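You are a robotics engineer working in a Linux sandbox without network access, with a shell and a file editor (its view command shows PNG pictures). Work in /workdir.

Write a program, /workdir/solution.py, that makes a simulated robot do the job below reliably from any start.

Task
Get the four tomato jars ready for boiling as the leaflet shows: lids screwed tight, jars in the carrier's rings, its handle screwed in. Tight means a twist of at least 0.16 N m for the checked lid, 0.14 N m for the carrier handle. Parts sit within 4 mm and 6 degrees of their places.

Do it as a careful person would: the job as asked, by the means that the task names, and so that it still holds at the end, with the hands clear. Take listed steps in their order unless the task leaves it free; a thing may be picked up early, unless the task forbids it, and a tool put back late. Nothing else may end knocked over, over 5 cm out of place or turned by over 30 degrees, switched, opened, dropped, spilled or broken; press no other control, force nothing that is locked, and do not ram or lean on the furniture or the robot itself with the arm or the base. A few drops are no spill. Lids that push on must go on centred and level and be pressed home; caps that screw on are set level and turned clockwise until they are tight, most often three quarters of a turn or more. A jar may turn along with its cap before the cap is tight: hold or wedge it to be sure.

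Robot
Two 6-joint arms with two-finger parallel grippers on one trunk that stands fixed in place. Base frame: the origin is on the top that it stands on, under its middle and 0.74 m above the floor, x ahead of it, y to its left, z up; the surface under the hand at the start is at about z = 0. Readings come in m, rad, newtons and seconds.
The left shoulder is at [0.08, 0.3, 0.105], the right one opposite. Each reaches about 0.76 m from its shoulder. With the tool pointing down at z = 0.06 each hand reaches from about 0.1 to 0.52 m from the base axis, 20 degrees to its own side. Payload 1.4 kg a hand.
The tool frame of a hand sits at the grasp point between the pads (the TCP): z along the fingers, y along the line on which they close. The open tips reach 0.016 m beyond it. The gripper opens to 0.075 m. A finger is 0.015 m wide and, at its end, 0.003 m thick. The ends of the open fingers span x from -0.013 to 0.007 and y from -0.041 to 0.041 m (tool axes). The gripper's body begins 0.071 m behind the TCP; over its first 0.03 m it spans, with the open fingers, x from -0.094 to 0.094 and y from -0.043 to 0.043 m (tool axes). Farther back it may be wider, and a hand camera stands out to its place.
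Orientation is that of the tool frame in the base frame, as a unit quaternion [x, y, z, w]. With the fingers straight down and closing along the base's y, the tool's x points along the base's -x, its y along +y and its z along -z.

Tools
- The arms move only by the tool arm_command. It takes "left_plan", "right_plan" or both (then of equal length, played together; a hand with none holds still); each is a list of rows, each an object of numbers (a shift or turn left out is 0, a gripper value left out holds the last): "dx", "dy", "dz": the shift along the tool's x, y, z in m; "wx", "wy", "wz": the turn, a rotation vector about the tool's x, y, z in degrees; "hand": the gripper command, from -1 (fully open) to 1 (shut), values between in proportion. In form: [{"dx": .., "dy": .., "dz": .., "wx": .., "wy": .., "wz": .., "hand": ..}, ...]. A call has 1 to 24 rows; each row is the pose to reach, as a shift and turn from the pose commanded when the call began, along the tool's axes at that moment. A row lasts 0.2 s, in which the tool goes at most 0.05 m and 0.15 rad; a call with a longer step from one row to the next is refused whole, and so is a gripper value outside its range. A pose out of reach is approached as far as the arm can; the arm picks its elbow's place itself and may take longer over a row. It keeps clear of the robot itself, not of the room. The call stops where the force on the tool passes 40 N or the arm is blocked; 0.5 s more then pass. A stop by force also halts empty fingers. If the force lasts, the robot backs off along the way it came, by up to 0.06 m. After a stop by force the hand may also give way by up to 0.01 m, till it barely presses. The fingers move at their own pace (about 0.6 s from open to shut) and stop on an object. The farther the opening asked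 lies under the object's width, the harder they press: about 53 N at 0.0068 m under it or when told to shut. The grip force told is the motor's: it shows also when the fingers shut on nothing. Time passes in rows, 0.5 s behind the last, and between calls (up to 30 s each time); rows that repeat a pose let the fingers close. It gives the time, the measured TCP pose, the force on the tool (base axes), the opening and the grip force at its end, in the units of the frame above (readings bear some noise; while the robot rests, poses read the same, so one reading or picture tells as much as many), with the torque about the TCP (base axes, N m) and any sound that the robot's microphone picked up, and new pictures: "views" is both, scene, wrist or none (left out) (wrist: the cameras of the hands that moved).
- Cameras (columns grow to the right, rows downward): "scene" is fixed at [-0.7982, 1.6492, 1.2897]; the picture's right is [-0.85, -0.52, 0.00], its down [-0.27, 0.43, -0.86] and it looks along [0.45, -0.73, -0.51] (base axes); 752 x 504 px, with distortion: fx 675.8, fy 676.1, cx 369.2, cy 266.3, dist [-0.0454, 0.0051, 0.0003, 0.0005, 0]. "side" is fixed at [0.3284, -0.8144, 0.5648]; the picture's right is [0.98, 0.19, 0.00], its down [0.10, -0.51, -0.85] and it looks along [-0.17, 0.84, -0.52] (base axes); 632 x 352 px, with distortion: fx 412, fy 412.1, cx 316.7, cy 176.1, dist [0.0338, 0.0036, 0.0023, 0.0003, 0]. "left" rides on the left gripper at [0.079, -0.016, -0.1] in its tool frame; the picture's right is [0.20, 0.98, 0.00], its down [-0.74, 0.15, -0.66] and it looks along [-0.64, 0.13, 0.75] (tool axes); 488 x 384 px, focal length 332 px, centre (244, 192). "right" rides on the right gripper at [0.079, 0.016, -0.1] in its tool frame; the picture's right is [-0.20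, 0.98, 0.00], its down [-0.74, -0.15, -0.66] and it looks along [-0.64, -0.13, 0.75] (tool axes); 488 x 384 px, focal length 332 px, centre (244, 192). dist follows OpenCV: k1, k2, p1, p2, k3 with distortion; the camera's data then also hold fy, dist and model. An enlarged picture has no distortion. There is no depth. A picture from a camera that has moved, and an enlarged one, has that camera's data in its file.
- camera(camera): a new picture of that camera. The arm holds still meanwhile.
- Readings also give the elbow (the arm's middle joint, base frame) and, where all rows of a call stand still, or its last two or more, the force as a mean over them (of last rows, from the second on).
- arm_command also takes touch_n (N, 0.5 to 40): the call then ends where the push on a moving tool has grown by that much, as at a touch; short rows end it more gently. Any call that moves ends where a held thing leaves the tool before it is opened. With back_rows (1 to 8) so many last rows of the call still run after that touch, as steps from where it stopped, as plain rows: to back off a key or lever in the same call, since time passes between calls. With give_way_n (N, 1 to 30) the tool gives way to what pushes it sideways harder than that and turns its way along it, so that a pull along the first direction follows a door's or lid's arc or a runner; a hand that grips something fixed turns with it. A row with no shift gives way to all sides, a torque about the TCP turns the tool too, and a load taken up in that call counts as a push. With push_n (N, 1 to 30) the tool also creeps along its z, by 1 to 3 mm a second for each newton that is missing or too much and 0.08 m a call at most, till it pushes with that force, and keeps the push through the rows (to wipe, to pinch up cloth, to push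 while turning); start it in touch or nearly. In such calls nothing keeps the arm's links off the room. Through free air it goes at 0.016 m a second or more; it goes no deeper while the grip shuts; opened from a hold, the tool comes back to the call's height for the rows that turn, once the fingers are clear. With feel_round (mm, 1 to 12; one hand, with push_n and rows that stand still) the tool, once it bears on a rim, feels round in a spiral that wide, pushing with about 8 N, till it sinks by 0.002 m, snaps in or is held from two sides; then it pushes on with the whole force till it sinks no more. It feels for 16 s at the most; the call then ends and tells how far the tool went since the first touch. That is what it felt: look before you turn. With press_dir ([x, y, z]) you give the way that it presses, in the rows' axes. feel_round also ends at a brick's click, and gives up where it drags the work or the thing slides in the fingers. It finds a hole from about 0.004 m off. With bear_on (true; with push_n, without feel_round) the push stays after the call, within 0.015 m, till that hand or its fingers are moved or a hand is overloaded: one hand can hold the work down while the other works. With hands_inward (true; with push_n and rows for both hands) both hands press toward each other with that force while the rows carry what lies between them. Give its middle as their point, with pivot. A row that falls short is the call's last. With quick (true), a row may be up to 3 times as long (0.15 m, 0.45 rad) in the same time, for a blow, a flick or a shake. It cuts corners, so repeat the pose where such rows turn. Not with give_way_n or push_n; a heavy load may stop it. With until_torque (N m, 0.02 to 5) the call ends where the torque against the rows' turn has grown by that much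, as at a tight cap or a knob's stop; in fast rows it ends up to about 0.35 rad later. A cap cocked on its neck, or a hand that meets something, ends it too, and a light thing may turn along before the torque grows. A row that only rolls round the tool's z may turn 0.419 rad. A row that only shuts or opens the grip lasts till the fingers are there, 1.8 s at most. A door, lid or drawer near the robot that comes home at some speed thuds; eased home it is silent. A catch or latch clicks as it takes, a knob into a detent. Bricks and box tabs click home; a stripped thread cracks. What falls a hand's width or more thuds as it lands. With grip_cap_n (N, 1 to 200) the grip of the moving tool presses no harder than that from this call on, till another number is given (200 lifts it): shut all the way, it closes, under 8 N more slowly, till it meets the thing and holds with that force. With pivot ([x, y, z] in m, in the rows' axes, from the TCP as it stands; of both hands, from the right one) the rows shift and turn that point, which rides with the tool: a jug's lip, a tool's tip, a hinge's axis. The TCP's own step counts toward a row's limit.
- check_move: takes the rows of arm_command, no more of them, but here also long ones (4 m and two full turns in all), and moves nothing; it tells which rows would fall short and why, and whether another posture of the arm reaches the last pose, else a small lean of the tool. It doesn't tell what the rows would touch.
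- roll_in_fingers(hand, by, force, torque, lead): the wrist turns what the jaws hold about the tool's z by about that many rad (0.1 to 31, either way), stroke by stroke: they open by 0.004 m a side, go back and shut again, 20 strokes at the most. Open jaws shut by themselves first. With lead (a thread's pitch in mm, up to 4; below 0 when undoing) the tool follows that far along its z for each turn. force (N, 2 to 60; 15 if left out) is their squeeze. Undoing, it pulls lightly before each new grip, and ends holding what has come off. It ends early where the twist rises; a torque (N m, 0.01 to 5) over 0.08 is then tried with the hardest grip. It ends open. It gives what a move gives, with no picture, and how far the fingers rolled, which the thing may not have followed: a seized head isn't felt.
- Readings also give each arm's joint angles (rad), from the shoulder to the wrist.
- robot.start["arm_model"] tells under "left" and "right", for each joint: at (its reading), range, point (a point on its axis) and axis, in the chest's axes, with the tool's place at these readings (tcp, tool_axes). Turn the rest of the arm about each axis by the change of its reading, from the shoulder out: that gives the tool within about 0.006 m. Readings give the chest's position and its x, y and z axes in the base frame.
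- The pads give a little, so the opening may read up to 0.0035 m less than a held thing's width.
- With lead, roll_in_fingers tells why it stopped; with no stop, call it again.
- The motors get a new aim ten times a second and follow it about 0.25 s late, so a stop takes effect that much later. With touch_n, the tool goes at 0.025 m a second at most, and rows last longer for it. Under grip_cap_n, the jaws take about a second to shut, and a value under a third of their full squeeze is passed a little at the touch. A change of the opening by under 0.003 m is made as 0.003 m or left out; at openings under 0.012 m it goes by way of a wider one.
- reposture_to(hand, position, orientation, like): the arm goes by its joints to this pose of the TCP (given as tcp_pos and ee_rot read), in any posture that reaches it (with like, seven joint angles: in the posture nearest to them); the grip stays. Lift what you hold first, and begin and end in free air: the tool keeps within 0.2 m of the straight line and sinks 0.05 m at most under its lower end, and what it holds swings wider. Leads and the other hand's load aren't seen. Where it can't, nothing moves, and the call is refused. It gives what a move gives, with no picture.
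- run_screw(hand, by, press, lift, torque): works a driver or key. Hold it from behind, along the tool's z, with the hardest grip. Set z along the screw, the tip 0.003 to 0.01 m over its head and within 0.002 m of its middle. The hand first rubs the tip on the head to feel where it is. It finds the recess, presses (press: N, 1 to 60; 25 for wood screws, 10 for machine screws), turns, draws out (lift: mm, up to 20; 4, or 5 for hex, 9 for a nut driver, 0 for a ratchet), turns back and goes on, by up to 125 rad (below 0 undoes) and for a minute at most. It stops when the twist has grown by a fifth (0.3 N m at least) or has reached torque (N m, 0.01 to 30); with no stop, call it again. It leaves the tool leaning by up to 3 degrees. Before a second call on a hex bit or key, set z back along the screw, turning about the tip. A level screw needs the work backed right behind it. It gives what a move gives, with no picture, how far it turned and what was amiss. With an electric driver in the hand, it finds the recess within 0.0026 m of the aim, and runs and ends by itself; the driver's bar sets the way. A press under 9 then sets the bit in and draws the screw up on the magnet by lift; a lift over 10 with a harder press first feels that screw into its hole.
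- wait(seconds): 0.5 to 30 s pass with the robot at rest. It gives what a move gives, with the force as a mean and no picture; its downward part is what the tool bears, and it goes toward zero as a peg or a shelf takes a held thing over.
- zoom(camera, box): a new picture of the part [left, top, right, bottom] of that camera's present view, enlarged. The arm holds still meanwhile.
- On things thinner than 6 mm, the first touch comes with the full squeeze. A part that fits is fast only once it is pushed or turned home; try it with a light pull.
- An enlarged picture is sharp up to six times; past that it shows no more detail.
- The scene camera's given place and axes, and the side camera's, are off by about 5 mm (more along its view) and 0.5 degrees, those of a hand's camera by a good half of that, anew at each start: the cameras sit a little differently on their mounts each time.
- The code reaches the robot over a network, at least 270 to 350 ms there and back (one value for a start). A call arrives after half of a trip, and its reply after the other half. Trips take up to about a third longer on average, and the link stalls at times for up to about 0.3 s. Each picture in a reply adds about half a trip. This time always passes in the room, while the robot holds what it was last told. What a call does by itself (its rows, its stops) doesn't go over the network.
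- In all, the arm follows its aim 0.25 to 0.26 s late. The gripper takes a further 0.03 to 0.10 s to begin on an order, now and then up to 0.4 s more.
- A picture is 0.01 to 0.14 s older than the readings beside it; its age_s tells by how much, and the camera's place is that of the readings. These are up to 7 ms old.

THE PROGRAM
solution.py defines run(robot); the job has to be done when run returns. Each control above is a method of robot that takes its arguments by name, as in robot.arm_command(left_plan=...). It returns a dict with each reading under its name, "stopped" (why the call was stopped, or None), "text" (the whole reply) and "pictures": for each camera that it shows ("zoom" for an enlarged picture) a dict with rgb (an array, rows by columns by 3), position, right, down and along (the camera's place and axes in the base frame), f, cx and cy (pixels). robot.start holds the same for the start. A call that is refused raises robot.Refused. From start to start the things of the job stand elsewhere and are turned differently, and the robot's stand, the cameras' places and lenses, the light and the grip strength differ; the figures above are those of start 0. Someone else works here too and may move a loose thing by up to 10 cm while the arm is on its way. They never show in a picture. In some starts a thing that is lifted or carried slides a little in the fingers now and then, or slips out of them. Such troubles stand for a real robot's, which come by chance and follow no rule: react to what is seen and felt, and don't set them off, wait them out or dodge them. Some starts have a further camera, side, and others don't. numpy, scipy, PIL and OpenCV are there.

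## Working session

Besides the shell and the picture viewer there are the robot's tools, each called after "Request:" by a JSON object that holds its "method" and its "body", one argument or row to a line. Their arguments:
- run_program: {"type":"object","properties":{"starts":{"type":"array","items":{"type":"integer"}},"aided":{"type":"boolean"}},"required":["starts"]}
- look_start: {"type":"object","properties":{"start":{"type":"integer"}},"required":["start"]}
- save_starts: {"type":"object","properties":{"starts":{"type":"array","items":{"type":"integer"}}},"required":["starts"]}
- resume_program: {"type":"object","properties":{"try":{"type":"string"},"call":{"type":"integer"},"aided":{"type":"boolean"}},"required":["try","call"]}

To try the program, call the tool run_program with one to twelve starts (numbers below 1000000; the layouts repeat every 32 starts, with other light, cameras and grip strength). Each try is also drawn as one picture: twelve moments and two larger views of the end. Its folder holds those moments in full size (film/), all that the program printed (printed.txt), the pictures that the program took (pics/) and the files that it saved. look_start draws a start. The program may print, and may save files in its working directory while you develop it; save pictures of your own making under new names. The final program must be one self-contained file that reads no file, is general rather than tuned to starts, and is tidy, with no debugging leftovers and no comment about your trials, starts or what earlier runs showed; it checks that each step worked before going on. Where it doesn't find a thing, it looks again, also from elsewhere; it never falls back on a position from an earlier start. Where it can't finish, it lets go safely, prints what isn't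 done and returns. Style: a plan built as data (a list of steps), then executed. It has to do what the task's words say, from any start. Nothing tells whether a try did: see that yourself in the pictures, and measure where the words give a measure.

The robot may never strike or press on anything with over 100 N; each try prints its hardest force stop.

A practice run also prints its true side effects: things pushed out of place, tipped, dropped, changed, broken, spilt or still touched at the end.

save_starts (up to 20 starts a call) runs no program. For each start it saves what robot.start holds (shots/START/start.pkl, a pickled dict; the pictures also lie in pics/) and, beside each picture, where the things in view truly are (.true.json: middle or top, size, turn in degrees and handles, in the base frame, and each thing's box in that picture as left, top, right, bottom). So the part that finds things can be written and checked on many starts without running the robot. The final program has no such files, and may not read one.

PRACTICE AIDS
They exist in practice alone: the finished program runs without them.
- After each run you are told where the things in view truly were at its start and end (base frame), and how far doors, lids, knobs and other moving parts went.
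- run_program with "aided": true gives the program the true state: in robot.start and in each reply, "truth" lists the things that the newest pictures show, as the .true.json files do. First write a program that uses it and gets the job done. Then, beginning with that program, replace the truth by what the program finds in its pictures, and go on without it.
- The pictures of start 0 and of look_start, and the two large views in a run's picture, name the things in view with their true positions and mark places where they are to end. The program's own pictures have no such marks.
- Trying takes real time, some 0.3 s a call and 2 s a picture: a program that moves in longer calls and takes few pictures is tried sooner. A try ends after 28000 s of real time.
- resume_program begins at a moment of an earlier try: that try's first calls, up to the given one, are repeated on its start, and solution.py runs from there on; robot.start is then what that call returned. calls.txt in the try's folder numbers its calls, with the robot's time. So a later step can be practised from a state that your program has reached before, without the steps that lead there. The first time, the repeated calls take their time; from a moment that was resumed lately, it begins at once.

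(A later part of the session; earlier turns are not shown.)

```bash
cd /workdir && cat src/e_see.py src/f_find.py
```

```text
from d_calib import *  # DEV
# ---------------------------------------------------------------------------
# Colours
# ---------------------------------------------------------------------------


def ramp(value, zero, one):
    return np.clip((value - zero) / (one - zero), 0, 1)


def white_of(views):
    """A camera's colour cast, from the paper, the steel and the table's wood in its pictures."""
    pixels = np.vstack([view.rgb[::4, ::4].reshape(-1, 3) for view in views]).astype(float)
    pixels = pixels[(pixels.max(1) < 250) & (pixels.min(1) > 25)]
    blue = pixels[:, 2] / pixels.sum(1) * (pixels.min(1) > 110)
    white = np.array([1.04, 1.02, 0.94])
    if (blue > 0.28).sum() > 500:
        white = np.median(pixels[blue > np.percentile(blue[blue > 0.28], 40)], 0)
    r, g, b = (pixels / white).T
    wood = 3 * g - 2 * b - r > 0.05 * (r + g + b)
    if wood.sum() > 500:
        white[1] /= np.clip(np.percentile(((r + b) / (2 * g))[wood], 70), 0.95, 1.05)
    return white / white.mean()


class Tones:
    """How red, how like wood and how dark a view is at given pixels, and whether these are in sight."""

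    def __init__(self, view, pixels):
        flat = pixels.reshape(-1, pixels.shape[-2], 2)
        colour = sample(view.rgb, flat).reshape(pixels.shape[:-1] + (3,)) / view.arm.white.astype(np.float32)
        r, g, b = np.moveaxis(colour, -1, 0)
        total = r + g + b + 25
        self.red, self.wood = (r - 2 * g + b) / total, (3 * g - 2 * b - r) / total
        self.pure_red = (r - np.maximum(g, b)) / (r + 8)
        self.dark = np.log((3 * np.percentile(view.rgb[::16, ::16], 70) + 25) / total)
        self.free = sample(view.free, flat).reshape(total.shape) > 250


def plain(tones):
    return ramp(tones.wood, 0.075, 0.015)


def checked(tones):
    return ramp(tones.wood, 0.13, 0.02)


def gold(tones):
    return ramp(tones.wood, 0.13, 0.29)


def tomato(tones):
    return ramp(tones.red, 0.0, 0.4)


def behind_glass(tones):
    return ramp(tones.wood, 0.05, -0.1)


def dark(tones):
    return ramp(tones.dark, 0.5, 1.3)


def black(tones):
    return (ramp(tones.wood, 0.09, 0.03) + dark(tones)) / 2


def paler(tones):
    """How much lighter and yellower each cell of a chart is than those round it, from -1 to 1."""
    dull, free = tones.dark + 4 * np.clip(tones.red, -0.06, 0), tones.free.astype(np.float32)
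    return np.clip((cv2.blur(dull * free, (7, 7)) / (cv2.blur(free, (7, 7)) + 1e-3) - dull) / 0.08, -1, 1)


def glow(view, point):
    """How pure the purest patch of red is that a view shows round a point."""
    tones = Tones(view, view.project(apply(frame(point, view.T[:3, 3] - point), chart((0, 0), 0.02, 0.001, 0.0))))
    return cv2.blur(tones.pure_red * tones.free, (9, 9))[4:-4, 4:-4].max()


# ---------------------------------------------------------------------------
# Fitting outlines. A model lists cylinders along z: radius, low, high, colour.
# Without length it is a disc; with low above high, a disc sunk under a rim.
# ---------------------------------------------------------------------------

LID_TOP = [(0.0249, LID_H / 2, LID_H / 2, checked)]
LID_SIDE = [(LID_R, -LID_H / 2, LID_H / 2, gold)]
JAR_TOP = [(0.0212, JAR_H / 2, 0.0345, tomato)]
JAR_SIDE = [(0.024, -0.036, 0.024, behind_glass), (0.021, 0.024, 0.036, behind_glass)]
# Bare steel mirrors the table along its edges, so it looks thinner than it is.
HANDLE_SIDE = [(0.0152, 0.044, 0.068, black), (0.0033, -0.048, 0.040, plain), (0.0098, -0.069, -0.0525, plain)]
KNOB_TOP = [(0.0152, 0.044, 0.068, dark)]
STUD_END = [(0.003, PLATE_H - STUD_TOP, -0.0012, None), (0.002, 0, 0, None)]
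SOCKET_END = [(0.0119, 0, 0.0147, None), (0.0119, 0.0147, 0.0147, None), (ROD_R, 0.02, 0.04, None)]


def outline(model, eye):
    """For each cylinder, the points of its outline from the eye, and the outline's direction there."""
    across = np.cross(Z, CIRCLE)
    for k, (radius, low, high, _) in enumerate(model):
        side = CIRCLE @ eye > radius
        if low >= high:
            shown = np.abs(CIRCLE @ eye - radius) * radius * (eye[2] - low) > (low - high) * norm(eye[:2]) ** 2 / 2
            shown &= eye[2] - low > 0.2 * norm(eye)
            yield (radius * CIRCLE + np.where(side, low, high)[:, None] * Z)[shown], across[shown]
            continue
        tops, bottoms = side != (eye[2] > high), side != (eye[2] < low)
        step = 1 if radius > 0.02 else 2
        points = [(radius * CIRCLE[tops] + high * Z)[::step], (radius * CIRCLE[bottoms] + low * Z)[::step]]
        along = [across[tops][::step], across[bottoms][::step]]
        if norm(eye[:2]) > 1.2 * radius:
            heights = np.arange(low + 0.002, high, 0.004)[:, None] * Z
            for sign in (1, -1):
                a = np.arctan2(eye[1], eye[0]) + sign * np.arccos(radius / norm(eye[:2]))
                points.append(radius * rot(2, a)[:, 0] + heights)
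                along.append(np.tile(Z, (len(heights), 1)))
        points, along = np.vstack(points), np.vstack(along)
        shown = np.ones(len(points), bool)
        rays = points[:, None] + unit(eye - points)[:, None] * np.arange(-0.15, 0.15, 0.003)[:, None]
        for other in model[:k] + model[k + 1:]:
            shown &= cylinder(pose(), *other[:3])(rays).min(1) > 0.001
        yield points[shown], along[shown]


def edges(view, model, T, shift, within):
    """Outline points in sight, their outward normals in the picture, how far out the edge lies, and if one does."""
    eye = apply(inv(T), view.T[:3, 3])
    scale = view.f / norm(eye)
    step = max(0.0004 * scale, 0.5)
    half = int(max(within * scale, 1.5) / step + 1)
    offsets = np.arange(-half - 3, half + 3) * step + step / 2
    found = []
    for (points, along), (_, low, high, colour) in zip(outline(model, eye), model):
        if not len(points):
            continue
        pixels = view.project(apply(T, points))
        ways = unit(view.project(apply(T, points + 1e-4 * along)) - pixels)
        normals = ways[:, ::-1] * [1, -1]
        normals *= np.sign(((pixels - view.project(apply(T, (low + high) / 2 * Z))) * normals).sum(1))[:, None]
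        lines = pixels[:, None] + shift[:2] + normals[:, None] * (offsets[:, None] + shift[2])
        tones = Tones(view, lines + ways[:, None] * np.array([-2, 0, 2])[:, None, None, None] * step)
        profile = colour(tones).mean(0)
        drop = ndimage.correlate1d(profile, np.array([2, 3, 3, -3, -3, -2]) / 8, axis=1)[:, 3:-2]
        drop *= ndimage.minimum_filter1d(tones.free.all(0), 6, axis=1)[:, 3:-2]
        at = np.clip((drop * (1 - 0.4 * np.linspace(-1, 1, 2 * half + 1) ** 2)).argmax(1), 1, 2 * half - 1)
        before, peak, after = (drop[np.arange(len(at)), at + k] for k in (-1, 0, 1))
        fine = np.clip((after - before) / np.maximum(4 * peak - 2 * before - 2 * after, 1e-3), -1, 1)
        sight = tones.free[1, :, half:half + 6].all(1)
        found.append([part[sight] for part in (points, normals, (at - half + fine) * step, peak > 0.2)])
    return [np.concatenate(parts) for parts in zip(*found)] or [np.zeros((0, 3)), np.zeros((0, 2)), np.zeros(0), np.zeros(0, bool)]


def fit_outline(model, guess, views, spread, within=0.012, trust_last=False):
    """The pose whose outline best fits the edges in the views, with a share of fitting points for each view.

    spread is how far the guess may be off: level, in height, in heading (rad) and in slope (rad)."""
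    T, shifts = guess, np.zeros((len(views), 3))
    level_axis = np.cross(Z, guess[:3, 2])
    axes = guess[:3, :3] if norm(level_axis) < 0.5 else frame(Z, guess[:3, 2])[:3, :3]
    moves = np.zeros((5, 6))
    moves[:3, :3], moves[3:, 3:] = np.diag(np.array(spread)[[0, 0, 1]]), (axes[:, :2] * spread[2:]).T
    loose = np.reshape([[0.003 * view.f, 0.003 * view.f, 0.35] for view in views], (-1, 3))
    if trust_last:
        loose[-1, :2] *= 0.1
    x = np.zeros(5 + loose.size)

    def posed(x):
        move = x[..., :5] @ moves
        return pose(guess[:3, 3] + move[..., :3], twist(move)[..., :3, :3] @ guess[:3, :3])
    for within in np.maximum(within * np.array([1, 0.7, 0.45, 0.3, 0.2, 0.1, 0.1]), 0.002):
        rows, gaps, doubts, shares = [np.zeros((0, len(x)))], [[]], [[]], []
        nearby = posed(x[:5] + 1e-3 * np.eye(5))
        for k, view in enumerate(views):
            points, normals, gap, hit = edges(view, model, T, shifts[k], within)
            scale = view.f / norm(view.T[:3, 3] - T[:3, 3])
            shares.append(((hit & (np.abs(gap) < max(0.0012 * scale, 1.0))).sum(), len(hit)))
            change = view.project(apply(nearby, points[hit])) - view.project(apply(T, points[hit]))
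            J = np.zeros((hit.sum(), len(x)))
            J[:, :5] = (change * normals[hit]).sum(-1).T / 1e-3
            J[:, 5 + 3 * k:8 + 3 * k] = np.column_stack([normals, np.ones(len(hit))])[hit] * loose[k]
            rows.append(J)
            gaps.append(gap[hit])
            doubts.append(np.full(hit.sum(), np.hypot(0.7, max(0.0005, within / 5) * scale)))
        J, gap, doubt = np.vstack(rows), np.concatenate(gaps), np.concatenate(doubts)
        step = np.zeros(len(x))
        for _ in range(5):
            weight = 1 / (doubt ** 2 + (gap - J @ step) ** 2)
            step = np.linalg.solve(J.T * weight @ J + np.eye(len(x)), J.T @ (weight * gap) - x)
        x += step
        T, shifts = posed(x), x[5:].reshape(-1, 3) * loose
    return T, np.reshape(shares, (-1, 2))


def fit_checks(view, T):
    """A lid's pose from the checks on its top, which show a tilt better than its outline does; None if they don't fit.

    Their contrast is evened out, and where glare washes them out they do not count."""
    disc = chart((0, 0), 0.022, 0.001, LID_H / 2)
    tones = Tones(view, view.project(apply(T, disc)))
    inside = tones.free & (norm(disc[..., :2]) < 0.022)

    def local_mean(values):
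        return ndimage.gaussian_filter(values * inside, 4.5) / (ndimage.gaussian_filter(1.0 * inside, 4.5) + 1e-6)
    red = tones.pure_red - local_mean(tones.pure_red)
    contrast = np.sqrt(local_mean(red ** 2)) * inside
    used = contrast > 0.25 * contrast.max()
    if used.sum() < 400:
        return None
    red, rays = red[used] / (contrast[used] + 0.02), apply(T, disc[used]) - view.T[:3, 3]
    spread = np.array([0.003, 0.003, 0.003, 0.15, 0.15, 0])

    def misfit(x):
        local = inv(T @ twist(x * spread) @ turn(2, x[5]))
        eye, ways = apply(local, view.T[:3, 3]), rays @ local[:3, :3].T
        spots = (eye + ways * (LID_H / 2 - eye[2]) / ways[:, 2:])[:, :2]
        return np.r_[0.82 * np.tanh(2 * np.sin(spots * 2 * np.pi / CHECKS)).sum(1) - red / red.std(), x[:5]]
    heading = min(rad(np.arange(0, 360, 4)), key=lambda a: norm(misfit(np.r_[np.zeros(5), a])))
    best = min((least_squares(misfit, [0, 0, 0, 0, tilt, heading], max_nfev=20) for tilt in (-1.5, 0, 1.5)), key=lambda fit: fit.cost)
    return T @ twist(best.x * spread) if best.fun.std() < 0.6 else None


def match_edges(view, model, near, reach, before=None):
    """Where, level with a near place, an upright model lies best on a picture's edges, and how well (up to 1).

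    Edges that an earlier picture from the same place shows too do not count."""
    scale = view.f / norm(view.T[:3, 3] - near)

    def slopes(view):
        light = cv2.GaussianBlur(np.log(view.rgb.astype(np.float32).mean(-1) + 40), (0, 0), 0.0002 * scale)
        return np.dstack(np.gradient(light)[::-1]) * np.float32(0.001 * scale)
    slope = slopes(view)
    if before is not None:
        slope *= np.minimum(norm(slope - slopes(before)) / (norm(slope) + 1e-3), 1)[..., None]
    for step in (reach / 40, 0.00003):
        parts = [part for body in model for part in outline([body], view.T[:3, 3] - near)]
        points, along = (np.vstack(rows) for rows in zip(*parts))
        ways = unit(view.project(near + points + 1e-4 * along) - view.project(near + points))
        places = chart(near, 40 * step, step, near[2]).reshape(-1, 3)
        there = sample(slope, view.project(places[:, None] + points))
        strength = np.abs((there * ways[:, ::-1] * [1, -1]).sum(-1)) - np.abs((there * ways).sum(-1))
        score = (strength / (norm(there) + 0.15)).mean(1)
        near = places[score.argmax()]
    return near, score.max()
from e_see import *  # DEV
# ---------------------------------------------------------------------------
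# The kinds of parts, and finding them in pictures from above
# ---------------------------------------------------------------------------


class Kind:
    """Parts of one kind: how many, their weight (kg), their shape as cylinders and as spheres, and their ways to rest.

    A way to rest is the tilt of the part's axis and the height of its middle."""

    def __init__(self, name, count, weight, body, spheres, rests):
        self.name, self.count, self.weight, self.body, self.rests = name, count, weight, body, rests
        self.spheres = np.array(spheres, float)
        self.radius = max(radius for radius, _, _ in body)
        self.half = max(high for _, _, high in body)


JAR = Kind("jar", 4, 0.25, [(JAR_R, -JAR_H / 2, JAR_H / 2)],
           [(0, 0, z, 0.029) for z in (-0.013, 0.013)] + [(*(0.018 * p + z * Z), 0.012) for p in CIRCLE[::8] for z in (-0.031, 0.031)],
           [(0, JAR_H / 2), (np.pi / 2, JAR_R)])
LID = Kind("lid", 4, 0.0, [(LID_R, -LID_H / 2, LID_H / 2)], [(*(0.018 * p), 0.011) for p in [0 * Z, *CIRCLE[::6]]],
           [(0, LID_H / 2), (rad(86), LID_R), (np.pi, LID_H / 2)])
HANDLE = Kind("handle", 1, 0.08, [(KNOB_R, HANDLE_L / 2 - KNOB_L, HANDLE_L / 2), (ROD_R, -HANDLE_L / 2, HANDLE_L / 2),
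                                  (SOCKET_R, -HANDLE_L / 2, SOCKET_L - HANDLE_L / 2)],
              [(0, 0, -0.06, 0.015), (0, 0, 0.055, 0.019)] + [(0, 0, z, 0.009) for z in (-0.036, -0.014, 0.008, 0.028)],
              [(rad(88.2), (KNOB_R + SOCKET_R) / 2)])


class Thing:
    """A part, with its middle and axis: toward a jar's mouth, a lid's top, the handle's knob."""

    def __init__(self, kind, T, views=()):
        self.kind, self.T, self.views = kind, T, list(views)
        self.seat = None
        self.turned, self.down, self.tight, self.mouth_seen = 0.0, False, False, False
        self.missed_at = None

    @property
    def at(self):
        return self.T[:3, 3]

    @property
    def upright(self):
        return self.T[2, 2] > 0.8

    @property
    def model(self):
        lying, standing = {JAR: (JAR_SIDE, JAR_TOP), LID: (LID_SIDE, LID_TOP), HANDLE: (HANDLE_SIDE, KNOB_TOP)}[self.kind]
        return standing if self.upright else lying

    def spheres(self):
        return np.column_stack([apply(self.T, self.kind.spheres[:, :3]), self.kind.spheres[:, 3]])

    def shapes(self):
        return [cylinder(self.T, *part) for part in self.kind.body]

    def gap_to(self, other):
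        """The distance from its axis to another thing's surface."""
        axis = apply(self.T, np.linspace(-1, 1, 7)[:, None] * max(self.kind.half - 0.015, 0) * Z)
        return min(shape(axis).min() for shape in other.shapes())

    def in_sight(self, view):
        """The share of its outline that a view could show."""
        eye = apply(inv(self.T), view.T[:3, 3])
        points = apply(self.T, np.vstack([part for part, _ in outline(self.model, eye)]))
        return (sample(view.free, view.project(points)[None]) > 250).mean() if len(points) > 10 else 0.0

    def looks_right(self, view):
        """Whether its middle (the handle's knob) has the right colour in a view; an overturned lid is known by its inside."""
        radius, low, high, _ = self.model[0]
        eye = apply(inv(self.T), view.T[:3, 3])
        face = frame((low + high) / 2 * Z, eye if low < high else Z)
        tones = Tones(view, view.project(apply(self.T @ face, radius * CIRCLE * np.array([0.2, 0.45, 0.7])[:, None, None])))
        if tones.free.mean() < 0.3:
            return False
        red, least_red = tones.red[tones.free].mean(), np.percentile(tones.red[tones.free], 15)
        darkness = np.median(tones.dark[tones.free])
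        if self.kind is HANDLE:
            return red < 0.05 and darkness > 0.45
        if self.kind is JAR and self.upright:
            return least_red > 0.12 and red > 0.17
        if self.kind is JAR:
            return red > (0.025 if darkness > 0.5 else 0.045) and darkness > -0.15
        if self.upright:
            return plain(tones)[tones.free].mean() > 0.7 and least_red < 0.1 and (red > 0.025 or darkness < -0.1)
        return eye[2] < 0 and gold(tones)[tones.free].mean() > 0.6


CELL = 0.003
CORNER = np.array([-0.06, -0.63])


class Chart:
    """The table from above at one height, merged from several views."""

    def __init__(self, views, height):
        x, y = np.meshgrid(CORNER[0] + CELL * np.arange(230), CORNER[1] + CELL * np.arange(440))
        self.points = np.stack([x, y, np.full_like(x, height)], -1)
        sums = np.zeros((7,) + x.shape, np.float32)
        for view in views:
            tones = Tones(view, view.project(self.points))
            way = view.T[:3, 3] - self.points
            weight = tones.free * way[..., 2] ** 2 / norm(way) ** 4
            for total, value in zip(sums, [plain(tones), ramp(tones.red, 0.02, 0.1), ramp(tones.red, 0.12, 0.25),
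                                           ramp(tones.dark, 0.5, 1.1), gold(tones), paler(tones), 1]):
                total += weight * value
        self.plain, self.reddish, self.red, self.dark, self.gold, self.paler = sums[:-1] / (sums[-1] + 0.05)

    def best(self, terms, headings, size):
        """For each cell the best score over the headings, and that heading.

        A term is a layer, a factor and a test of points in a template's frame; it adds the layer's mean there."""
        local = chart((0, 0), (size // CELL + 0.5) * CELL, CELL, 0.0) + [CELL / 2, CELL / 2, 0]
        score, heading = np.full(self.plain.shape, -9.0), np.zeros(self.plain.shape)
        for a in headings:
            x, y, _ = np.moveaxis(local @ rot(2, a), -1, 0)
            total = 0
            for layer, factor, test in terms:
                kernel = test(x, y).astype(np.float32)
                total = total + cv2.filter2D(layer, -1, factor * kernel / kernel.sum(), borderType=cv2.BORDER_CONSTANT)
            heading[total > score] = a
            score = np.maximum(score, total)
        return score, heading

    def search(self, terms, headings, size, least, apart, allowed=True, most=8):
        """Level poses of the best matches."""
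        score, heading = self.best(terms, headings, size)
        cells = list(zip(*peaks(score * allowed, int(apart / CELL) * 2 + 1, least)))[:most]
        return [pose(self.points[cell], rot(2, heading[cell])) for cell in cells]


def within_disc(inner, outer, at=0.0):
    return lambda x, y: (np.hypot(x - at, y) >= inner) & (np.hypot(x - at, y) < outer)


def within_box(half_x, half_y, at=0.0, band=None):
    def test(x, y):
        beyond = np.maximum(np.abs(x - at) - half_x, np.abs(y) - half_y)
        return beyond < 0 if band is None else (beyond > 0.002) & (beyond < band)
    return test


def find_leaflet(views):
    """The middle of the leaflet's front foot edge."""
    table = Chart(views, 0.0)
    paper = table.plain * (1 - table.dark)
    terms = [(paper, 1, within_box(0.009, 0.21, 0.009)), (paper, -0.7, within_box(0.006, 0.21, -0.006)),
             (paper, -0.3, lambda x, y: (np.abs(x - 0.006) < 0.009) & (np.abs(np.abs(y) - 0.225) < 0.015))]
    found = table.search(terms, rad(np.arange(-8, 9, 1)), 0.245, 0.35, 0.1, table.points[..., 0] > 0.35)
    return found[0] if found else None


def find_boards(views):
    """The boards' edges are paler inside than outside."""
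    table = Chart(views, BOARD_H)
    terms = [(table.paler, factor, within_box(*(BOARD_HALF - inward), band=0.007)) for factor, inward in ((0.5, 0.008), (-0.5, 0.001))]
    return [laid_flat(T) for T in table.search(terms, rad(np.arange(-90, 90, 1.5)), 0.19, 0.42, 0.1, most=2)]


def find_trivet(views):
    table = Chart(views, TRIVET_H)
    iron = table.plain * ramp(table.dark, 0, 0.3)
    terms = [(iron, 1, within_box(0.02, TRIVET_HALF, 0.02)), (iron, -0.6, within_box(0.007, TRIVET_HALF, -0.007)),
             (iron, -0.4, lambda x, y: (np.abs(x - 0.02) < 0.02) & (np.abs(np.abs(y) - TRIVET_HALF - 0.007) < 0.007))]
    found = table.search(terms, [0], 0.1, 0.45, 0.1, table.points[..., 0] > 0.35, most=1)
    return [laid_flat(T) for T in found]


def find_full_carrier(views, like):
    """The carrier's pose by the tops of its four jars, turned much like before; None if they don't show."""
    tops = Chart(views, 0.087)
    layer = ramp(cv2.blur(tops.reddish, (5, 5)), 0, 0.3)
    terms = [(layer, factor, lambda x, y, test=test: test(np.abs(x) - RINGS[0, 0], np.abs(y) - RINGS[0, 1]))
             for factor, test in ((1, within_disc(0, 0.02)), (-0.7, within_disc(0.033, 0.04)))]
    headings = np.arctan2(like[1, 0], like[0, 0]) + rad(np.arange(-24, 25, 3))
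    found = tops.search(terms, headings, 0.09, 0.45, 0.1, norm(tops.points - like[:3, 3]) < 0.18, 1)
    return laid_flat(found[0]) if found else None


def candidates(views, allowed):
    """Things that the views may show, where a test of points allows them."""
    low, high = Chart(views, 0.022), Chart(views, 0.083)
    area = allowed(low.points)
    terms = [(high.red, 1, within_disc(0, 0.017)), (high.red, -0.5, within_disc(0.027, 0.036))]
    found = [Thing(JAR, pose([*T[:2, 3], 0.047])) for T in high.search(terms, [0], 0.04, 0.35, 0.025, area)]

    body = low.reddish * np.maximum(low.plain, 0.3)
    terms = [(body, 1, within_box(0.032, 0.02)), (body, -0.8, within_box(0.039, 0.027, band=0.012))]
    found += [Thing(JAR, frame([*T[:2, 3], 0.03], T[:3, 0]))
              for T in low.search(terms, rad(np.arange(0, 180, 10)), 0.07, 0.35, 0.035, area, 10)]

    face = low.plain * (1 - low.dark) * (0.6 + 0.4 * ramp(cv2.blur(low.reddish, (5, 5)), 0, 0.3))
    terms = [(face, 1, within_disc(0, 0.021)), (face, -0.8, within_disc(0.029, 0.038))]
    found += [Thing(LID, pose([*T[:2, 3], 0.014])) for T in low.search(terms, [0], 0.04, 0.25, 0.03, area, 12)]

    off_floor = area & (cv2.blur(low.gold, (51, 51)) < 0.27)
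    terms = [(low.gold, 1, within_disc(0, 0.021)), (low.gold, -1, within_disc(0.033, 0.04))]
    found += [Thing(LID, frame([*T[:2, 3], 0.012], -Z)) for T in low.search(terms, [0], 0.045, 0.3, 0.03, off_floor, 4)]
    terms = [(low.gold, 1, within_box(0.008, 0.022)), (low.gold, -1, within_box(0.018, 0.03, band=0.012))]
    found += [Thing(LID, frame([*T[:2, 3], 0.03], side * T[:3, 0]))
              for T in low.search(terms, rad(np.arange(0, 180, 10)), 0.06, 0.3, 0.03, off_floor, 4) for side in (1, -1)]

    steel = low.plain * (1 - low.reddish)
    terms = [(steel * low.dark, 0.5, within_disc(0, 0.011, 0.056)), (steel * low.dark, -0.5, within_disc(0.021, 0.028, 0.056)),
             (steel, 0.5, within_box(0.052, 0.003, -0.012)), (steel, -0.5, within_box(0.04, 0.008, -0.005, 0.008)),
             (steel, 0.15, within_disc(0, 0.009, -0.06))]
    return found + [Thing(HANDLE, frame([*T[:2, 3], 0.02], T[:3, 0]))
                    for T in low.search(terms, rad(np.arange(0, 360, 5)), 0.09, 0.2, 0.03, area, 4)]


def refit(thing, views, spread=None, within=0.012, trust_last=False):
    """Fit a thing to the views that could show it; returns those that do, and their share."""
    if spread is None:
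        spread = [0.015, 0.006] + ([0.005, 0.005] if thing.kind is JAR and thing.upright else [0.25, 0.25])
    sight = [thing.in_sight(view) for view in views]
    views = [view for view, share in zip(views, sight) if share > 0.35]
    thing.T, counts = fit_outline(thing.model, thing.T, views, spread, within, trust_last)
    shares = counts[:, 0] / np.maximum(counts[:, 1], 1)
    good = [(view, share) for view, share in zip(views, shares)
            if share > (0.5 if thing.upright and thing.kind is not HANDLE else 0.3) and thing.looks_right(view)]
    return [view for view, _ in good], sum(share for _, share in good) / (len(views) + 0.5)


def follow_up(thing, views, spread=None, within=0.006):
    """Move a thing to where the last of these views shows it; tells whether that one does."""
    guess = Thing(thing.kind, thing.T)
    shown = views[-1] in refit(guess, views, spread, within, True)[0]
    if shown:
        thing.T = guess.T
    return shown
```

```bash
cd /workdir && cat src/g_cell.py src/h_plan.py
```

```text
from f_find import *  # DEV
def trace(*words): pass  # DEV
# ---------------------------------------------------------------------------
# What is known of the table, and moving and looking about over it
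# ---------------------------------------------------------------------------

PARK = np.array([-0.9, -0.6, 1.7, 1.45, 1.57, 0])
SURVEY = np.array([[-1.33, -0.68, 1.97, 1.41, 1.83, -1.48], [-0.56, -0.57, 1.98, 1.42, 2.14, -1.89],
                   [-1.22, -0.18, 1.71, 1.39, 0.71, 1.70], [-1.07, -0.67, 2.19, 1.27, 1.20, 1.86],
                   [-1.01, -0.58, 1.83, 1.33, 1.09, 1.33], [-0.08, -0.79, 2.16, 1.43, 1.20, 1.80],
                   [0.21, -0.20, 1.36, 1.43, 1.18, 1.78], [0.32, -0.32, 1.69, 1.43, 1.10, 1.72],
                   [0.43, 0.21, 1.35, 1.44, 0.75, 1.77], [0.60, -0.66, 1.91, 1.30, 1.57, 1.60],
                   [0.93, -0.39, 1.70, 1.20, 1.45, 1.90]])
BODY = np.array([[*foot(hand)[:2], z, 0.042] for hand in SIDE for z in (0.02, 0.06, 0.1)] + [[0, 0, 0.03, 0.055]]
                + [[-0.28 * z, 0, 0.06 + z, 0.045] for z in np.arange(0, 0.3, 0.05)])
SKIM = 0.005  # flat supports count as this much lower, since fingertips have to come close to them


def robot_spheres(hand, q, width):
    centres, radii = arm_spheres(hand, q)
    tool = hand_spheres(hand, width)
    return np.column_stack([np.r_[centres, apply(forward(hand, q), tool[:, :3])], np.r_[radii, tool[:, 3]]])


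def robot_shape(hand, q, width, spare=0.01):
    """What the other arm has to keep clear of; the robot itself asks for more room round the elbow."""
    spheres = robot_spheres(hand, q, width)
    spheres[3:13, 3] += [0.05] + 9 * [spare]
    return balls(spheres)


class Cell:
    def __init__(self, robot):
        self.arms = [Arm(robot, hand) for hand in SIDE]
        self.carrier = self.leaflet = self.rings = None
        self.boards, self.trivets, self.things, self.misses = [], [], [], []
        self.mapped, self.surveys = False, 0
        self.rng = np.random.default_rng(0)

    def other(self, arm):
        return self.arms[arm is self.arms[0]]

    def nearer_arm(self, point):
        return min(self.arms, key=lambda arm: norm(point - foot(arm.hand)))

    def loose(self, kind):
        return [thing for thing in self.things if thing.kind is kind and thing.seat is None]

    def seated(self, kind, seat):
        return next((thing for thing in self.things if thing.kind is kind and thing.seat == seat), None)

    def empty_rings(self):
        return self.rings[[self.seated(JAR, k) is None for k in range(len(RINGS))]]

    def move_carrier(self, carrier):
        for thing in self.things:
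            if thing.seat is not None:
                thing.T = pose(apply(carrier @ inv(self.carrier), thing.at))
        self.carrier = carrier

    def carrier_in(self, view):
        """The carrier's pose as the holes of its empty rings show it, and how many more of them show than fail to."""
        for thing in self.things:
            view.hide(thing.spheres())
        carrier, hits, misses = track_carrier(view, self.carrier, self.empty_rings())
        return carrier, hits - misses

    @contextlib.contextmanager
    def risking(self, T):
        """Remember a tool pose if the work there goes wrong."""
        try:
            yield
        except Trouble:
            self.misses.append(T)
            raise

    def bad_luck(self, T):
        """A cost for tool poses like those at which something went wrong."""
        return sum(3 * ramp(norm(T[:, :3, 3] - miss[:3, 3]), 0.03, 0.01) * ramp(norm((T - miss)[:, :3, :2]).sum(1), 0.8, 0.3)
                   for miss in self.misses) + np.zeros(len(T))

    def supports(self):
        return [level(-SKIM)] + [box(T, [*-BOARD_HALF, -0.1], [*BOARD_HALF, BOARD_H - SKIM]) for T in self.boards]

    def obstacles(self, skip=()):
        front, half = (pose(0.44 * X), 0.4) if self.leaflet is None else (self.leaflet, 0.22)
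        shapes = MAST + [box(front @ pose(-0.003 * X, rot(1, 0.45)), [0, -half, -0.1], [0.3, half, 0.3])]
        shapes += [box(T, [0, -TRIVET_HALF, 0], [0.18, TRIVET_HALF, TRIVET_H]) for T in self.trivets]
        shapes += [cylinder(T @ pose(PEG_AT * X), 0.003, 0, 0.022) for T in self.boards if T[1, 3] < self.carrier[1, 3]]
        if self.carrier is not None:
            shapes += [cylinder(self.carrier, PLATE_R, -0.1, PLATE_H - SKIM)]
            shapes += [cylinder(self.carrier @ pose(ring), RING_R - 0.002, 0, RING_TOP - 0.002) for ring in RINGS]
        return shapes + [shape for thing in self.things if thing not in skip for shape in thing.shapes()]

    def shapes(self, arm, skip=(), parked=False, nearer=0.0):
        """All that an arm has to keep clear of; until the table is mapped, that is the whole height of a jar."""
        other = self.other(arm)
        shapes = [robot_shape(other.hand, PARK if parked else other.q, other.width, 0.02), cylinder(pose(foot(other.hand)), 0.065, -0.1, 0.04)]
        if not self.mapped:
            shapes.append(lambda p: np.maximum(p[..., 2] - 0.1, 0.135 - norm(p[..., :2] - foot(arm.hand)[:2])))
        return shapes + self.supports() + [shrunk(shape, nearer) for shape in self.obstacles([*skip, arm.held and arm.held.thing])]

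    def go(self, arm, goal, width=None, margin=0.022):
        """Move an arm, with what it holds, to these joint angles; an empty hand goes to this width."""
        width = None if arm.held else width
        if np.abs(arm.q - goal).max() < 0.02 and width is None:
            return
        load = arm.held.grip.carrying(arm.held.thing.kind) if arm.held else NOTHING
        space = Space(arm, self.shapes(arm) + [level(0.012)], max(arm.width, width or 0), load)
        for margin in margin + np.array([0, 0.02, 0.04]):
            way = space.route(arm.q, goal, margin, self.rng) or space.route(arm.q, goal, 0.01, self.rng)
            if way and arm.follow(way, grip=None if width is None else 1 - 2 * width / OPENING):
                return
        raise NoWay(f"found no free way for the {arm.hand} arm")

    def park(self, arm):
        if np.abs(arm.q - PARK).max() > 0.15:
            self.go(arm, PARK, OPENING)

    def view(self, arm, at=None, radius=0.0):
        view = arm.look(at, radius)
        other = self.other(arm)
        view.hide(np.vstack([BODY, robot_spheres(arm.hand, arm.q, arm.width)[8:13], robot_spheres(other.hand, other.q, other.width)]))
        return view

    def viewpoints(self, arm, point, distances, slants):
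        """Joint angles from which the camera has a point in the free part of its picture, and its places."""
        round_ = rad(np.arange(0, 360, 15))
        side, slant, distance, roll = grid(round_, slants, distances, round_)
        cameras = pose(point) @ turn(2, side) @ turn(1, np.pi - slant) @ pose(-distance[:, None] * Z) @ turn(2, roll - side)
        q, slack = arm.reach(cameras @ turn(0, -0.25) @ inv(arm.mount))
        return q[slack > 0.06], cameras[slack > 0.06, :3, 3]

    def vantage(self, arm, point, top, distances, slants, shapes, screens, dislike):
        """How flawed the best view of a point is, and its joint angles, clear of the shapes; None if there are none.

        Flaws are screens before its top, and the dislike for the direction from the point to the camera."""
        q, eyes = self.viewpoints(arm, point, distances, slants)
        if arm.held or not len(q):
            return np.inf, None
        sight = top + unit(eyes - top)[:, None] * np.arange(0.03, min(distances), 0.015)[:, None]
        flaw = dislike(unit(eyes - point)) + 10 * ramp(np.minimum.reduce([shape(sight).min(1) for shape in screens]), 0.025, 0) ** 2
        cost = flaw + norm((q - arm.q) * [1, 1, 1, 0.7, 0.7, 0.4]) + 8 * norm(eyes - point)
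        space = Space(arm, shapes + [level(0.03)])
        for part in np.array_split(np.argsort(cost + self.rng.uniform(0, 0.2, len(q))), len(q) // 200 + 1):
            free = part[space.clearance(q[part]) > 0.02]
            if len(free):
                return flaw[free[0]], q[free[0]]
        return np.inf, None

    def look_at(self, arm, thing, dislike, slants, wide=False, worst=np.inf):
        """A picture of a thing, by this arm and from close by if that gives a good one."""
        top = thing.at + thing.upright * thing.kind.half * Z
        below = [other for other in self.things if other is thing or other.seat is not None and other.seat == thing.seat]
        screens = self.obstacles(below) + [cylinder(pose(foot(hand)), 0.045, -0.1, 0.04) for hand in SIDE]
        ranges = ((0.28, 0.31) if wide else (0.19, 0.24, 0.3), slants), ((0.27, 0.33, 0.38), (*slants, slants[-1] + 0.15))
        options = []
        for arm, choices in itertools.product((arm, self.other(arm)), ranges):
            flaw, q = self.vantage(arm, thing.at, top, *choices, self.shapes(arm, parked=True), screens, dislike)
            if flaw < worst:
                options.append((flaw + 0.6 * len(options), arm, q))
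            if flaw < 2.5:
                break
        if not options:
            raise NoWay(f"found no place from which to see the {thing.kind.name}")
        _, arm, q = min(options, key=lambda option: option[0])
        self.park(self.other(arm))
        self.go(arm, q, OPENING)
        return self.view(arm, None if wide else thing.at, thing.kind.half + 0.05)

    def inspect(self, arm, thing, tries=2):
        """Fit a thing to close pictures from two sides; tells whether it is there."""
        views, good = [], []
        telling = np.eye(3) if thing.upright else thing.T[:3, :2]
        overturned = thing.kind is LID and not thing.upright

        def dislike(ways):
            seen = np.reshape([view.T[:3, 3] - thing.at for view in views], (-1, 1, 3))
            alike = ramp(angle(ways @ telling, seen @ telling), 0.6, 0.2).sum(0)
            return 4 * alike + 8 * overturned * ramp(-ways @ thing.T[:3, 2], 0.55, 0.3)
        while len(good) < 2 and len(views) < tries + len(good):
            views.append(self.look_at(arm, thing, dislike, (0.35, 0.55, 0.75) if overturned else (0.15, 0.35, 0.55)))
            if len(views) > 1:
                guess = Thing(thing.kind, thing.T)
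                good, score = refit(guess, views)
                trace("inspect", guess, len(views), len(good), round(score, 2))  # DEV
        if len(good) < 2:
            return False
        thing.T, thing.views = guess.T, good
        if thing.kind is JAR and not thing.upright and not thing.mouth_seen:
            self.find_mouth(arm, thing)
        return True

    def find_mouth(self, arm, jar):
        """Look at the ends of a lying jar, as far as they can be seen: the tomato shows bright only through its mouth."""
        ends, glows, views = [jar.T[:3, 2], -jar.T[:3, 2]], [0.0, 0.0], []
        for k, end in enumerate(ends):
            with contextlib.suppress(NoWay):
                if max(glows) < 0.1:
                    views.append(self.look_at(arm, jar, lambda ways: 8 * ramp(ways @ end, 0.7, 0.4), (0.55, 0.75, 0.95), worst=6.5))
                    glows[k] = glow(views[-1], jar.at + 0.03 * end) - 0.58
        if max(glows) > -0.03 and np.ptp(glows) > 0.06:
            jar.T, jar.mouth_seen = frame(jar.at, ends[np.argmax(glows)]), True
            jar.views = refit(jar, jar.views + views, within=0.008)[0]
        trace("mouth", jar, jar.mouth_seen, np.array(glows) * 100)  # DEV

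    def survey(self, shaken=0.0):
        """Pictures of the whole table from both arms; shaken moves the places that they are taken from."""
        views, self.surveys = [], self.surveys + 1
        for arm in self.arms:
            self.park(self.other(arm))
            space = Space(arm, self.shapes(arm))
            for q in np.clip(SURVEY + self.rng.normal(0, shaken, SURVEY.shape), Q_MIN + 0.08, Q_MAX - 0.08):
                with contextlib.suppress(NoWay):
                    if space.clearance(q)[0] > 0.015:
                        self.go(arm, q, OPENING, 0.03)
                        views.append(self.view(arm))
        return views

    def calibrate_arms(self, sightings):
        """Show each camera the empty carrier in many more postures, and fit the arms' errors."""
        centre, taken = self.carrier[:3, 3], []
        for arm in self.arms[::-1]:
            self.park(self.other(arm))
            q = self.viewpoints(arm, centre, (0.27, 0.32, 0.38), (0.1, 0.3, 0.5, 0.65))[0]
            q = q[Space(arm, self.shapes(arm)).clearance(q) > 0.03]
            chosen, apart = [], q[:, 5] + 9
            while len(chosen) < min(8, len(q)):
                chosen.append(q[apart.argmax()])
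                apart = np.minimum(apart, norm((q - chosen[-1]) * [1, 1, 1, 1, 1, 0.5]))
            for goal in sorted(chosen, key=lambda q: -q[5]):
                with contextlib.suppress(NoWay):
                    self.go(arm, goal, margin=0.025)
                    taken += filter(None, [sight_carrier(self.view(arm, centre, 0.115), centre)])
        self.carrier, agreeing = calibrate(self.arms, sightings + taken, self.carrier)
        trace("calibrated", len(sightings), len(taken), len(agreeing))  # DEV
        if min(sum(sighting.view.arm is arm for sighting in agreeing) for arm in self.arms) < 4:
            raise Trouble("saw the carrier too seldom to calibrate the arms")
        if len(agreeing) < len(sightings + taken) - 2:
            raise Trouble("the pictures of the carrier do not agree")

    def take_stock(self, views, likely):
        """Find the loose parts anew, also at likely places; doubtful ones get a close look. Tells whether all are known."""
        def allowed(points):
            local = apply(inv(self.leaflet), points.reshape(-1, 3)).reshape(points.shape)
            return ((local[..., 0] < 0) | (np.abs(local[..., 1]) > 0.23)) & (points[..., 0] < 0.6)

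        def wanted(thing):
            return (sum(other.kind is thing.kind for other in self.things) < thing.kind.count
                    and all(thing.gap_to(other) > 0.4 * min(thing.kind.radius, thing.kind.half) for other in self.things))
        self.things = [thing for thing in self.things if thing.seat is not None]
        found = [(refit(thing, views)[1], thing) for thing in candidates(views, allowed) + [Thing(*pair) for pair in likely]]
        for score, thing in sorted(found, key=lambda pair: -pair[0]):
            with contextlib.suppress(NoWay):
                if score > 0.1 and wanted(thing) and (score > 0.55 or self.inspect(self.nearer_arm(thing.at), thing) and wanted(thing)):
                    self.things.append(thing)
                    trace("found", thing, round(score, 2))  # DEV
        return len(self.things) == JAR.count + LID.count + HANDLE.count
from g_cell import *  # DEV
# ---------------------------------------------------------------------------
# Grips, and choosing which arm takes a part how, and where to
# ---------------------------------------------------------------------------


class Grip:
    """The tool's pose on a part, up to a turn about the part's axis, with its cost at any place and at a seat.

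    It begins so far back, with the fingers open by so much play, and may come nearer than usual to other things."""

    def __init__(self, lean, height, depth, width, back, cost=0.0, seat_cost=np.inf, play=0.016, nearer=0.0):
        self.T = pose(height * Z) @ turn(1, np.pi - rad(lean)) @ pose([0.003, 0, -depth])
        self.height, self.width, self.back, self.cost, self.seat_cost = height, width, back, cost, seat_cost
        self.opening, self.nearer = width + play, nearer

    def carrying(self, kind):
        return np.column_stack([apply(inv(self.T), kind.spheres[:, :3]), kind.spheres[:, 3]])

    def as_it_lies(self, T):
        """This grip on a part seen at T in the tool's frame; the pads centre it between them."""
        axis = T[:3, 2] * [1, 0, 1]
        middle = apply(T, self.height * Z) * [1, 0, 1] - self.height * unit(axis)
        grip = copy.copy(self)
        grip.T = inv(pose(middle, rot(1, np.arctan2(axis[0], axis[2]))))
        return grip


def tip_grip(lean, height, past, width, cost):
    """A slanting grip with the fingertips at a height, and their foremost corners only so far past the part's axis."""
    short = 0.01 * np.cos(rad(lean)) - past
    return Grip(lean, height - short / np.tan(rad(abs(lean))), TIP + short / np.sin(rad(abs(lean))), width, 0.035, cost, play=0.009)


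def lid_grip(lean, depth, back, cost, **options):
    """A fingertip grip on a lid's skirt; past a lean of 90 degrees, from its open side."""
    slant = min(abs(lean), 180 - abs(lean))
    return Grip(lean, 0.008 * np.sin(rad(slant)) * np.sign(90 - abs(lean)), depth, 2 * LID_R, back, cost + (slant / 45) ** 2,
                (lean / 26) ** 2 if abs(lean) <= 40 and "nearer" not in options else np.inf, **options)


class Held:
    def __init__(self, thing, grip):
        self.thing, self.grip = thing, grip


GRIPS = {
    JAR: [Grip(lean, 0.014, 0, 2 * JAR_R, 0.06, abs(lean) / 200, (lean / 32) ** 2) for lean in (0, 10, -10, 20, -20, 30, 38, 45)]
    + [Grip(lean, 0.008, 0, 2 * JAR_R, 0.055, 0.25) for lean in (-35, 50, 55, 60, -48, -55)]
    + [Grip(sign * lean, 0, 0, 2 * JAR_R, 0.055, 0.1) for lean in (70, 90, 110, 125, 135) for sign in (1, -1)],
    LID: [lid_grip(lean, 0.0125, 0.035, 0) for lean in (0, 10, -10, 20, -20, 30, -30, 40, -38, 50, -50, 132, -132, 140, -140, 150, -150, 180)],
    HANDLE: [Grip(lean, 0.057, 0.005, 2 * KNOB_R, 0.04, 0.1, 0.0) for lean in (48, 56, 64, 72, 80, 90, -48, -56)]
    + [Grip(sign * lean, 0.012, 0.009, 2 * ROD_R, 0.04, 0.1) for lean in (55, 72, 90, 108, 125) for sign in (1, -1)],
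}
CRAMPED_GRIPS = {
    JAR: [Grip(lean, 0.018, 0, 2 * JAR_R, 0.06, 0.8, (lean / 32) ** 2, 0.009) for lean in range(-30, 50, 10)]
    + [Grip(sign * lean, height, depth, 2 * JAR_R, 0.05, 0.6 + 20 * abs(height), play=0.01) for sign in (1, -1)
       for lean in (50, 60, 75, 90, 105, 120, 130) for height in (-0.02, -0.01, 0, 0.01, 0.017) for depth in (0, 0.008)],
    LID: [lid_grip(lean, 0.0135, 0.03, 0.8, play=0.008) for lean in (*range(-40, 45, 5), 135, -135, 150, -150, 165, -165, 180)],
    HANDLE: [Grip(sign * lean, height, 0.01, 2 * ROD_R, 0.04, 0.6, play=0.012)
             for sign in (1, -1) for lean in (50, 70, 90, 110, 130) for height in (-0.025, -0.005, 0.025)],
}
# Fingertip grips for a part that lies against something.
WEDGED_GRIPS = {
    JAR: [Grip(lean, 0.022, 0.004, 2 * JAR_R, 0.05, 2.0, play=0.007, nearer=0.006) for lean in range(-40, 50, 10)]
    + [Grip(sign * lean, height, 0.012, 2 * JAR_R, 0.04, 2.0 + 20 * abs(height), play=0.007, nearer=0.006)
       for sign in (1, -1) for lean in (45, 60, 75, 90, 105, 120, 135) for height in (-0.028, -0.014, 0, 0.017)],
    LID: [lid_grip(lean, 0.015, 0.03, 2.0, play=0.006, nearer=0.006) for lean in (*range(-50, 55, 10), 140, -140, 160, -160, 180)],
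    HANDLE: [Grip(sign * lean, height, 0.012, 2 * ROD_R, 0.035, 2.0, play=0.008, nearer=0.006)
             for sign in (1, -1) for lean in (50, 70, 90, 110, 130) for height in (-0.035, -0.01, 0.01, 0.028)],
}
# Grips for turning, and for holding a jar still in its ring.
LID_TURNS = [Grip(lean, height, 0.0112, 2 * LID_R, 0.025, (lean / 40) ** 2 + cost, play=0.012)
             for height, cost, leans in [(0.002, 0, (0, 8, -8, 15, -15, 22, -22, 30, -30, 38, 45, 52)), (0.005, 0.7, (38, 45, 52, 59))]
             for lean in leans] + [tip_grip(lean, -0.004, 0.004, 2 * LID_R, (lean / 40) ** 2 + 1.5) for lean in (45, 52, 59)]
KNOB_TURNS = [Grip(lean, 0.058, 0.004, 2 * KNOB_R, 0.03, (lean / 30) ** 2) for lean in (0, 10, 20, 30, 40, 50)]
PINCHES = [tip_grip(lean, height, past, 2 * JAR_R, (66 - abs(lean)) / 50 + (lean > 0) + cost)
           for lean in (-38, -45, -52, -59, -66, 52, 59, 66) for height in (-0.009, -0.004, 0.002, 0.01, 0.015)
           for past, cost in ((0.006, 0), (0.002, 2), (-0.002, 6))]
AROUND = turn(2, rad(np.arange(0, 360, 7.5)))
LIFT = 0.04
RELAY_COST = 2.0


def lifted(T, by):
    """Poses higher by this much; close to an arm's foot, whose shoulder overhangs, also farther from it."""
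    away = (T[..., :3, 3] - np.where(T[..., 1:2, 3] > 0, foot("left"), foot("right"))) * [1, 1, 0]
    return pose(by * Z + np.minimum(by, LIFT) * ramp(norm(away), 0.15, 0.12)[..., None] * unit(away)) @ T


def holds(cell, arm, thing, places, grip, rise=LIFT):
    """For each place of a part, the best tool pose of a grip and its cost.

    The open hand has to get there along its fingers, and the part has to be able to rise from there.
    A plan keeps some room to spare, since the part will not sit in the fingers quite as planned."""
    least_slack, least_clear = (0.01, 0.001) if arm.held else (0.035, 0.004)
    T = (places[:, None] @ AROUND @ grip.T).reshape(-1, 4, 4)
    cost = np.where((T[:, 2, 2] < 0.1) & (np.abs(T[:, 2, 1]) < 0.45 + 30 * grip.nearer),
                    grip.cost + 2 * np.abs(T[:, 2, 1]) ** 2, np.inf)
    shapes = cell.shapes(arm, [thing], True, grip.nearer)
    empty, loaded = Space(arm, shapes, grip.opening), Space(arm, shapes, grip.width, grip.carrying(thing.kind))
    stages = [(T, empty), (backed(T, grip.back), empty), (lifted(T, rise), loaded)]
    for poses, _ in stages:
        live = np.isfinite(cost)
        slack = arm.reach(poses[live])[1]
        cost[live] += np.where(slack > least_slack, 0.15 * ramp(slack, 0.25, 0.03), np.inf)
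    for poses, space in stages:
        live = np.isfinite(cost)
        if live.any():
            clear = space.clearance(inverse(arm.hand, poses[live])[0])
            cost[live] += np.where(clear > least_clear, 0.65 * ramp(clear, 0.014, 0.001), np.inf)
    cost = (cost + cell.bad_luck(T)).reshape(len(places), -1)
    best = cost.argmin(1) + len(AROUND) * np.arange(len(places))
    return T[best], cost.min(1)


def free_places(cell, thing, rest, most):
    """Poses at which a part could rest in a given way on the table or a board, well clear of all else."""
    kind, (tilt, height) = thing.kind, rest
    sides = [T[1, 3] for T in cell.boards] + [cell.carrier[1, 3]]
    x, y, heading = grid(np.arange(0.12, 0.45, 0.025), np.arange(min(sides) - 0.08, max(sides) + 0.08, 0.025),
                         rad(np.arange(0, 360, 20)) if np.sin(tilt) > 0.5 else [0])
    T = pose(np.column_stack([x, y, np.full(len(x), height)])) @ turn(2, heading) @ turn(1, tilt)
    centres, radii = apply(T, kind.spheres[:, :3]), kind.spheres[:, 3]
    shapes = cell.obstacles([thing]) + [cylinder(pose(foot(hand)), 0.09, -0.2, 0) for hand in SIDE]
    shapes.append(cylinder(cell.carrier, PLATE_R + 0.01, 0, 0.2))
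    good = np.minimum.reduce([(shape(centres) - radii).min(1) for shape in shapes]) > 0.015
    for board in cell.boards:
        outside = box(board, [*-BOARD_HALF, -1], [*BOARD_HALF, 1])(centres)
        on = (outside + radii).max(1) < -0.003
        good &= on | ((outside - radii).min(1) > 0.01)
        T[on, 2, 3] += BOARD_H
    return cell.rng.permutation(T[good])[:most]


def first_move(cell, thing, goals, rise=LIFT, seat=True):
    """The cheapest way to bring a part to one of the goals, putting it down twice at most on the way.

    Returns its cost, and the arm, grip and place of its first move; the place is None for a goal."""
    def costs(ways, places, rise=LIFT):
        return np.array([holds(cell, arm, thing, places, grip, rise)[1] for arm, grip in ways]).T
    ways = list(itertools.product(cell.arms, GRIPS[thing.kind]))
    start = costs(ways, thing.T[None])[0]
    for grips, enough in ((CRAMPED_GRIPS, 0.7), (WEDGED_GRIPS, 4.0)):
        if start.min() > enough:
            more = list(itertools.product(cell.arms, grips[thing.kind]))
            further = costs(more, thing.T[None])[0]
            keep = [k for k in np.argsort(further)[:10] if np.isfinite(further[k])]
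            ways, start = ways + [more[k] for k in keep], np.r_[start, further[keep]]
    end = costs(ways, goals, rise).min(0) + [grip.seat_cost if seat else 0 for _, grip in ways]
    direct = start + end + 2 * RELAY_COST * (seat and thing.kind is not HANDLE and not thing.upright)
    best = direct.min(), *ways[direct.argmin()], None
    places, table = np.zeros((0, 4, 4)), np.zeros((0, len(ways)))
    useful = [k for k in range(len(ways)) if np.isfinite(min(start[k], end[k]))]
    for rest in thing.kind.rests[:1 if thing.kind is LID and thing.upright else None]:
        if best[0] < (1.4 + rest[0] / rad(90)) * RELAY_COST or np.isinf(max(start.min(), end.min())):
            break
        more = free_places(cell, thing, rest, 150 if np.sin(rest[0]) > 0.5 else 60)
        if not len(more):
            continue
        part = np.full((len(more), len(ways)), np.inf)
        tried = useful if thing.upright or thing.kind is HANDLE else range(len(ways))
        part[:, tried] = costs([ways[k] for k in tried], more)
        places, table = np.r_[places, more], np.r_[table, part]
        onward = (table + end).min(1) + RELAY_COST
        onward = np.minimum(onward, (table + (table + onward[:, None]).min(0)).min(1) + RELAY_COST)
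        total = start + table + onward[:, None]
        place, way = np.unravel_index(total.argmin(), total.shape)
        if total.min() < best[0]:
            best = total.min(), *ways[way], places[place]
    return best


class Round:
    """The poses of one arm in one grip all round an upright part, clockwise, with their clearance."""
    STEP = np.pi / 32

    def __init__(self, cell, thing, arm, grip):
        self.arm, self.grip = arm, grip
        self.T = pose(thing.at) @ turn(2, -self.STEP * np.arange(64)) @ grip.T
        stack = [other for other in cell.things if other.seat == thing.seat]
        space = Space(arm, cell.shapes(arm, stack, parked=True), grip.opening)
        q, clear = zip(space.rate(raised(self.T, -0.003), 0.04), space.rate(backed(self.T, grip.back), 0.02))
        self.clear, self.cost = np.minimum(*clear), grip.cost + cell.bad_luck(self.T)
        self.stages = [(inverse(arm.hand, self.T)[0], grip.width - 0.002), (q[0], grip.opening), (q[1], grip.opening)]

    def best_stroke(self, enough, other=None):
        """The cost of its handiest stroke, clear of the other arm's shape, and its arm, grip, first pose and length."""
        clear = self.clear.copy()
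        for q, width in self.stages:
            live = clear > 0.004
            if other is not None and live.any():
                clear[live] = np.minimum(clear[live], Space(self.arm, [other], width).clearance(q[live]) + 0.004)
        steps = np.arange(enough + 1)
        least = np.minimum.accumulate(clear[(np.arange(64)[:, None] + steps) % 64], 1)
        cost = 2 * enough / np.maximum(steps, 1) - 2 + 1.5 * ramp(least, 0.014, 0.004) + 8 * ramp(least, 0.008, 0.004) ** 2
        cost = np.where((least > 0.004) & (steps > 2), cost + self.cost[:, None], np.inf)
        first, steps = np.unravel_index(cost.argmin(), cost.shape)
        return cost.min(), (self.arm, self.grip, self.T[first], steps * self.STEP)


def plan_strokes(cell, thing, grips):
    """The arm, grip, first pose and length (rad) of the strokes with which to screw a part down."""
    cost, strokes = min((Round(cell, thing, arm, grip).best_stroke(22) for arm in cell.arms for grip in grips),
                        key=lambda pair: pair[0])
    if np.isinf(cost):
        raise Trouble(f"no arm has room to turn the {thing.kind.name}")
    return strokes


def plan_held_strokes(cell, lid, jar):
    """The arm, grip and pose with which to hold a jar still, and the strokes of the other arm on its lid."""
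    pinches = [(around.cost[k] + ramp(around.clear[k], 0.012, 0.003), around, k)
               for around in (Round(cell, jar, arm, grip) for arm in cell.arms for grip in PINCHES)
               for k in np.nonzero(around.clear > 0.003)[0]]
    turns = [Round(cell, lid, arm, grip) for arm in cell.arms for grip in LID_TURNS]
    least, best = np.inf, None
    for cost, pinch, k in sorted(pinches, key=lambda entry: entry[0]):
        if cost > least - 0.3:
            break
        other = robot_shape(pinch.arm.hand, inverse(pinch.arm.hand, pinch.T[k])[0], pinch.grip.width - 0.002)
        for around in turns:
            if around.arm is not pinch.arm and cost + around.grip.cost < least:
                more, strokes = around.best_stroke(6, other)
                if cost + more < least:
                    least, best = cost + more, ((pinch.arm, pinch.grip, pinch.T[k]), strokes)
    if best is None:
        raise Trouble("the hands have no room to hold the jar and turn its lid")
    trace("turning", round(least, 2), len(pinches))  # DEV
    return best
```

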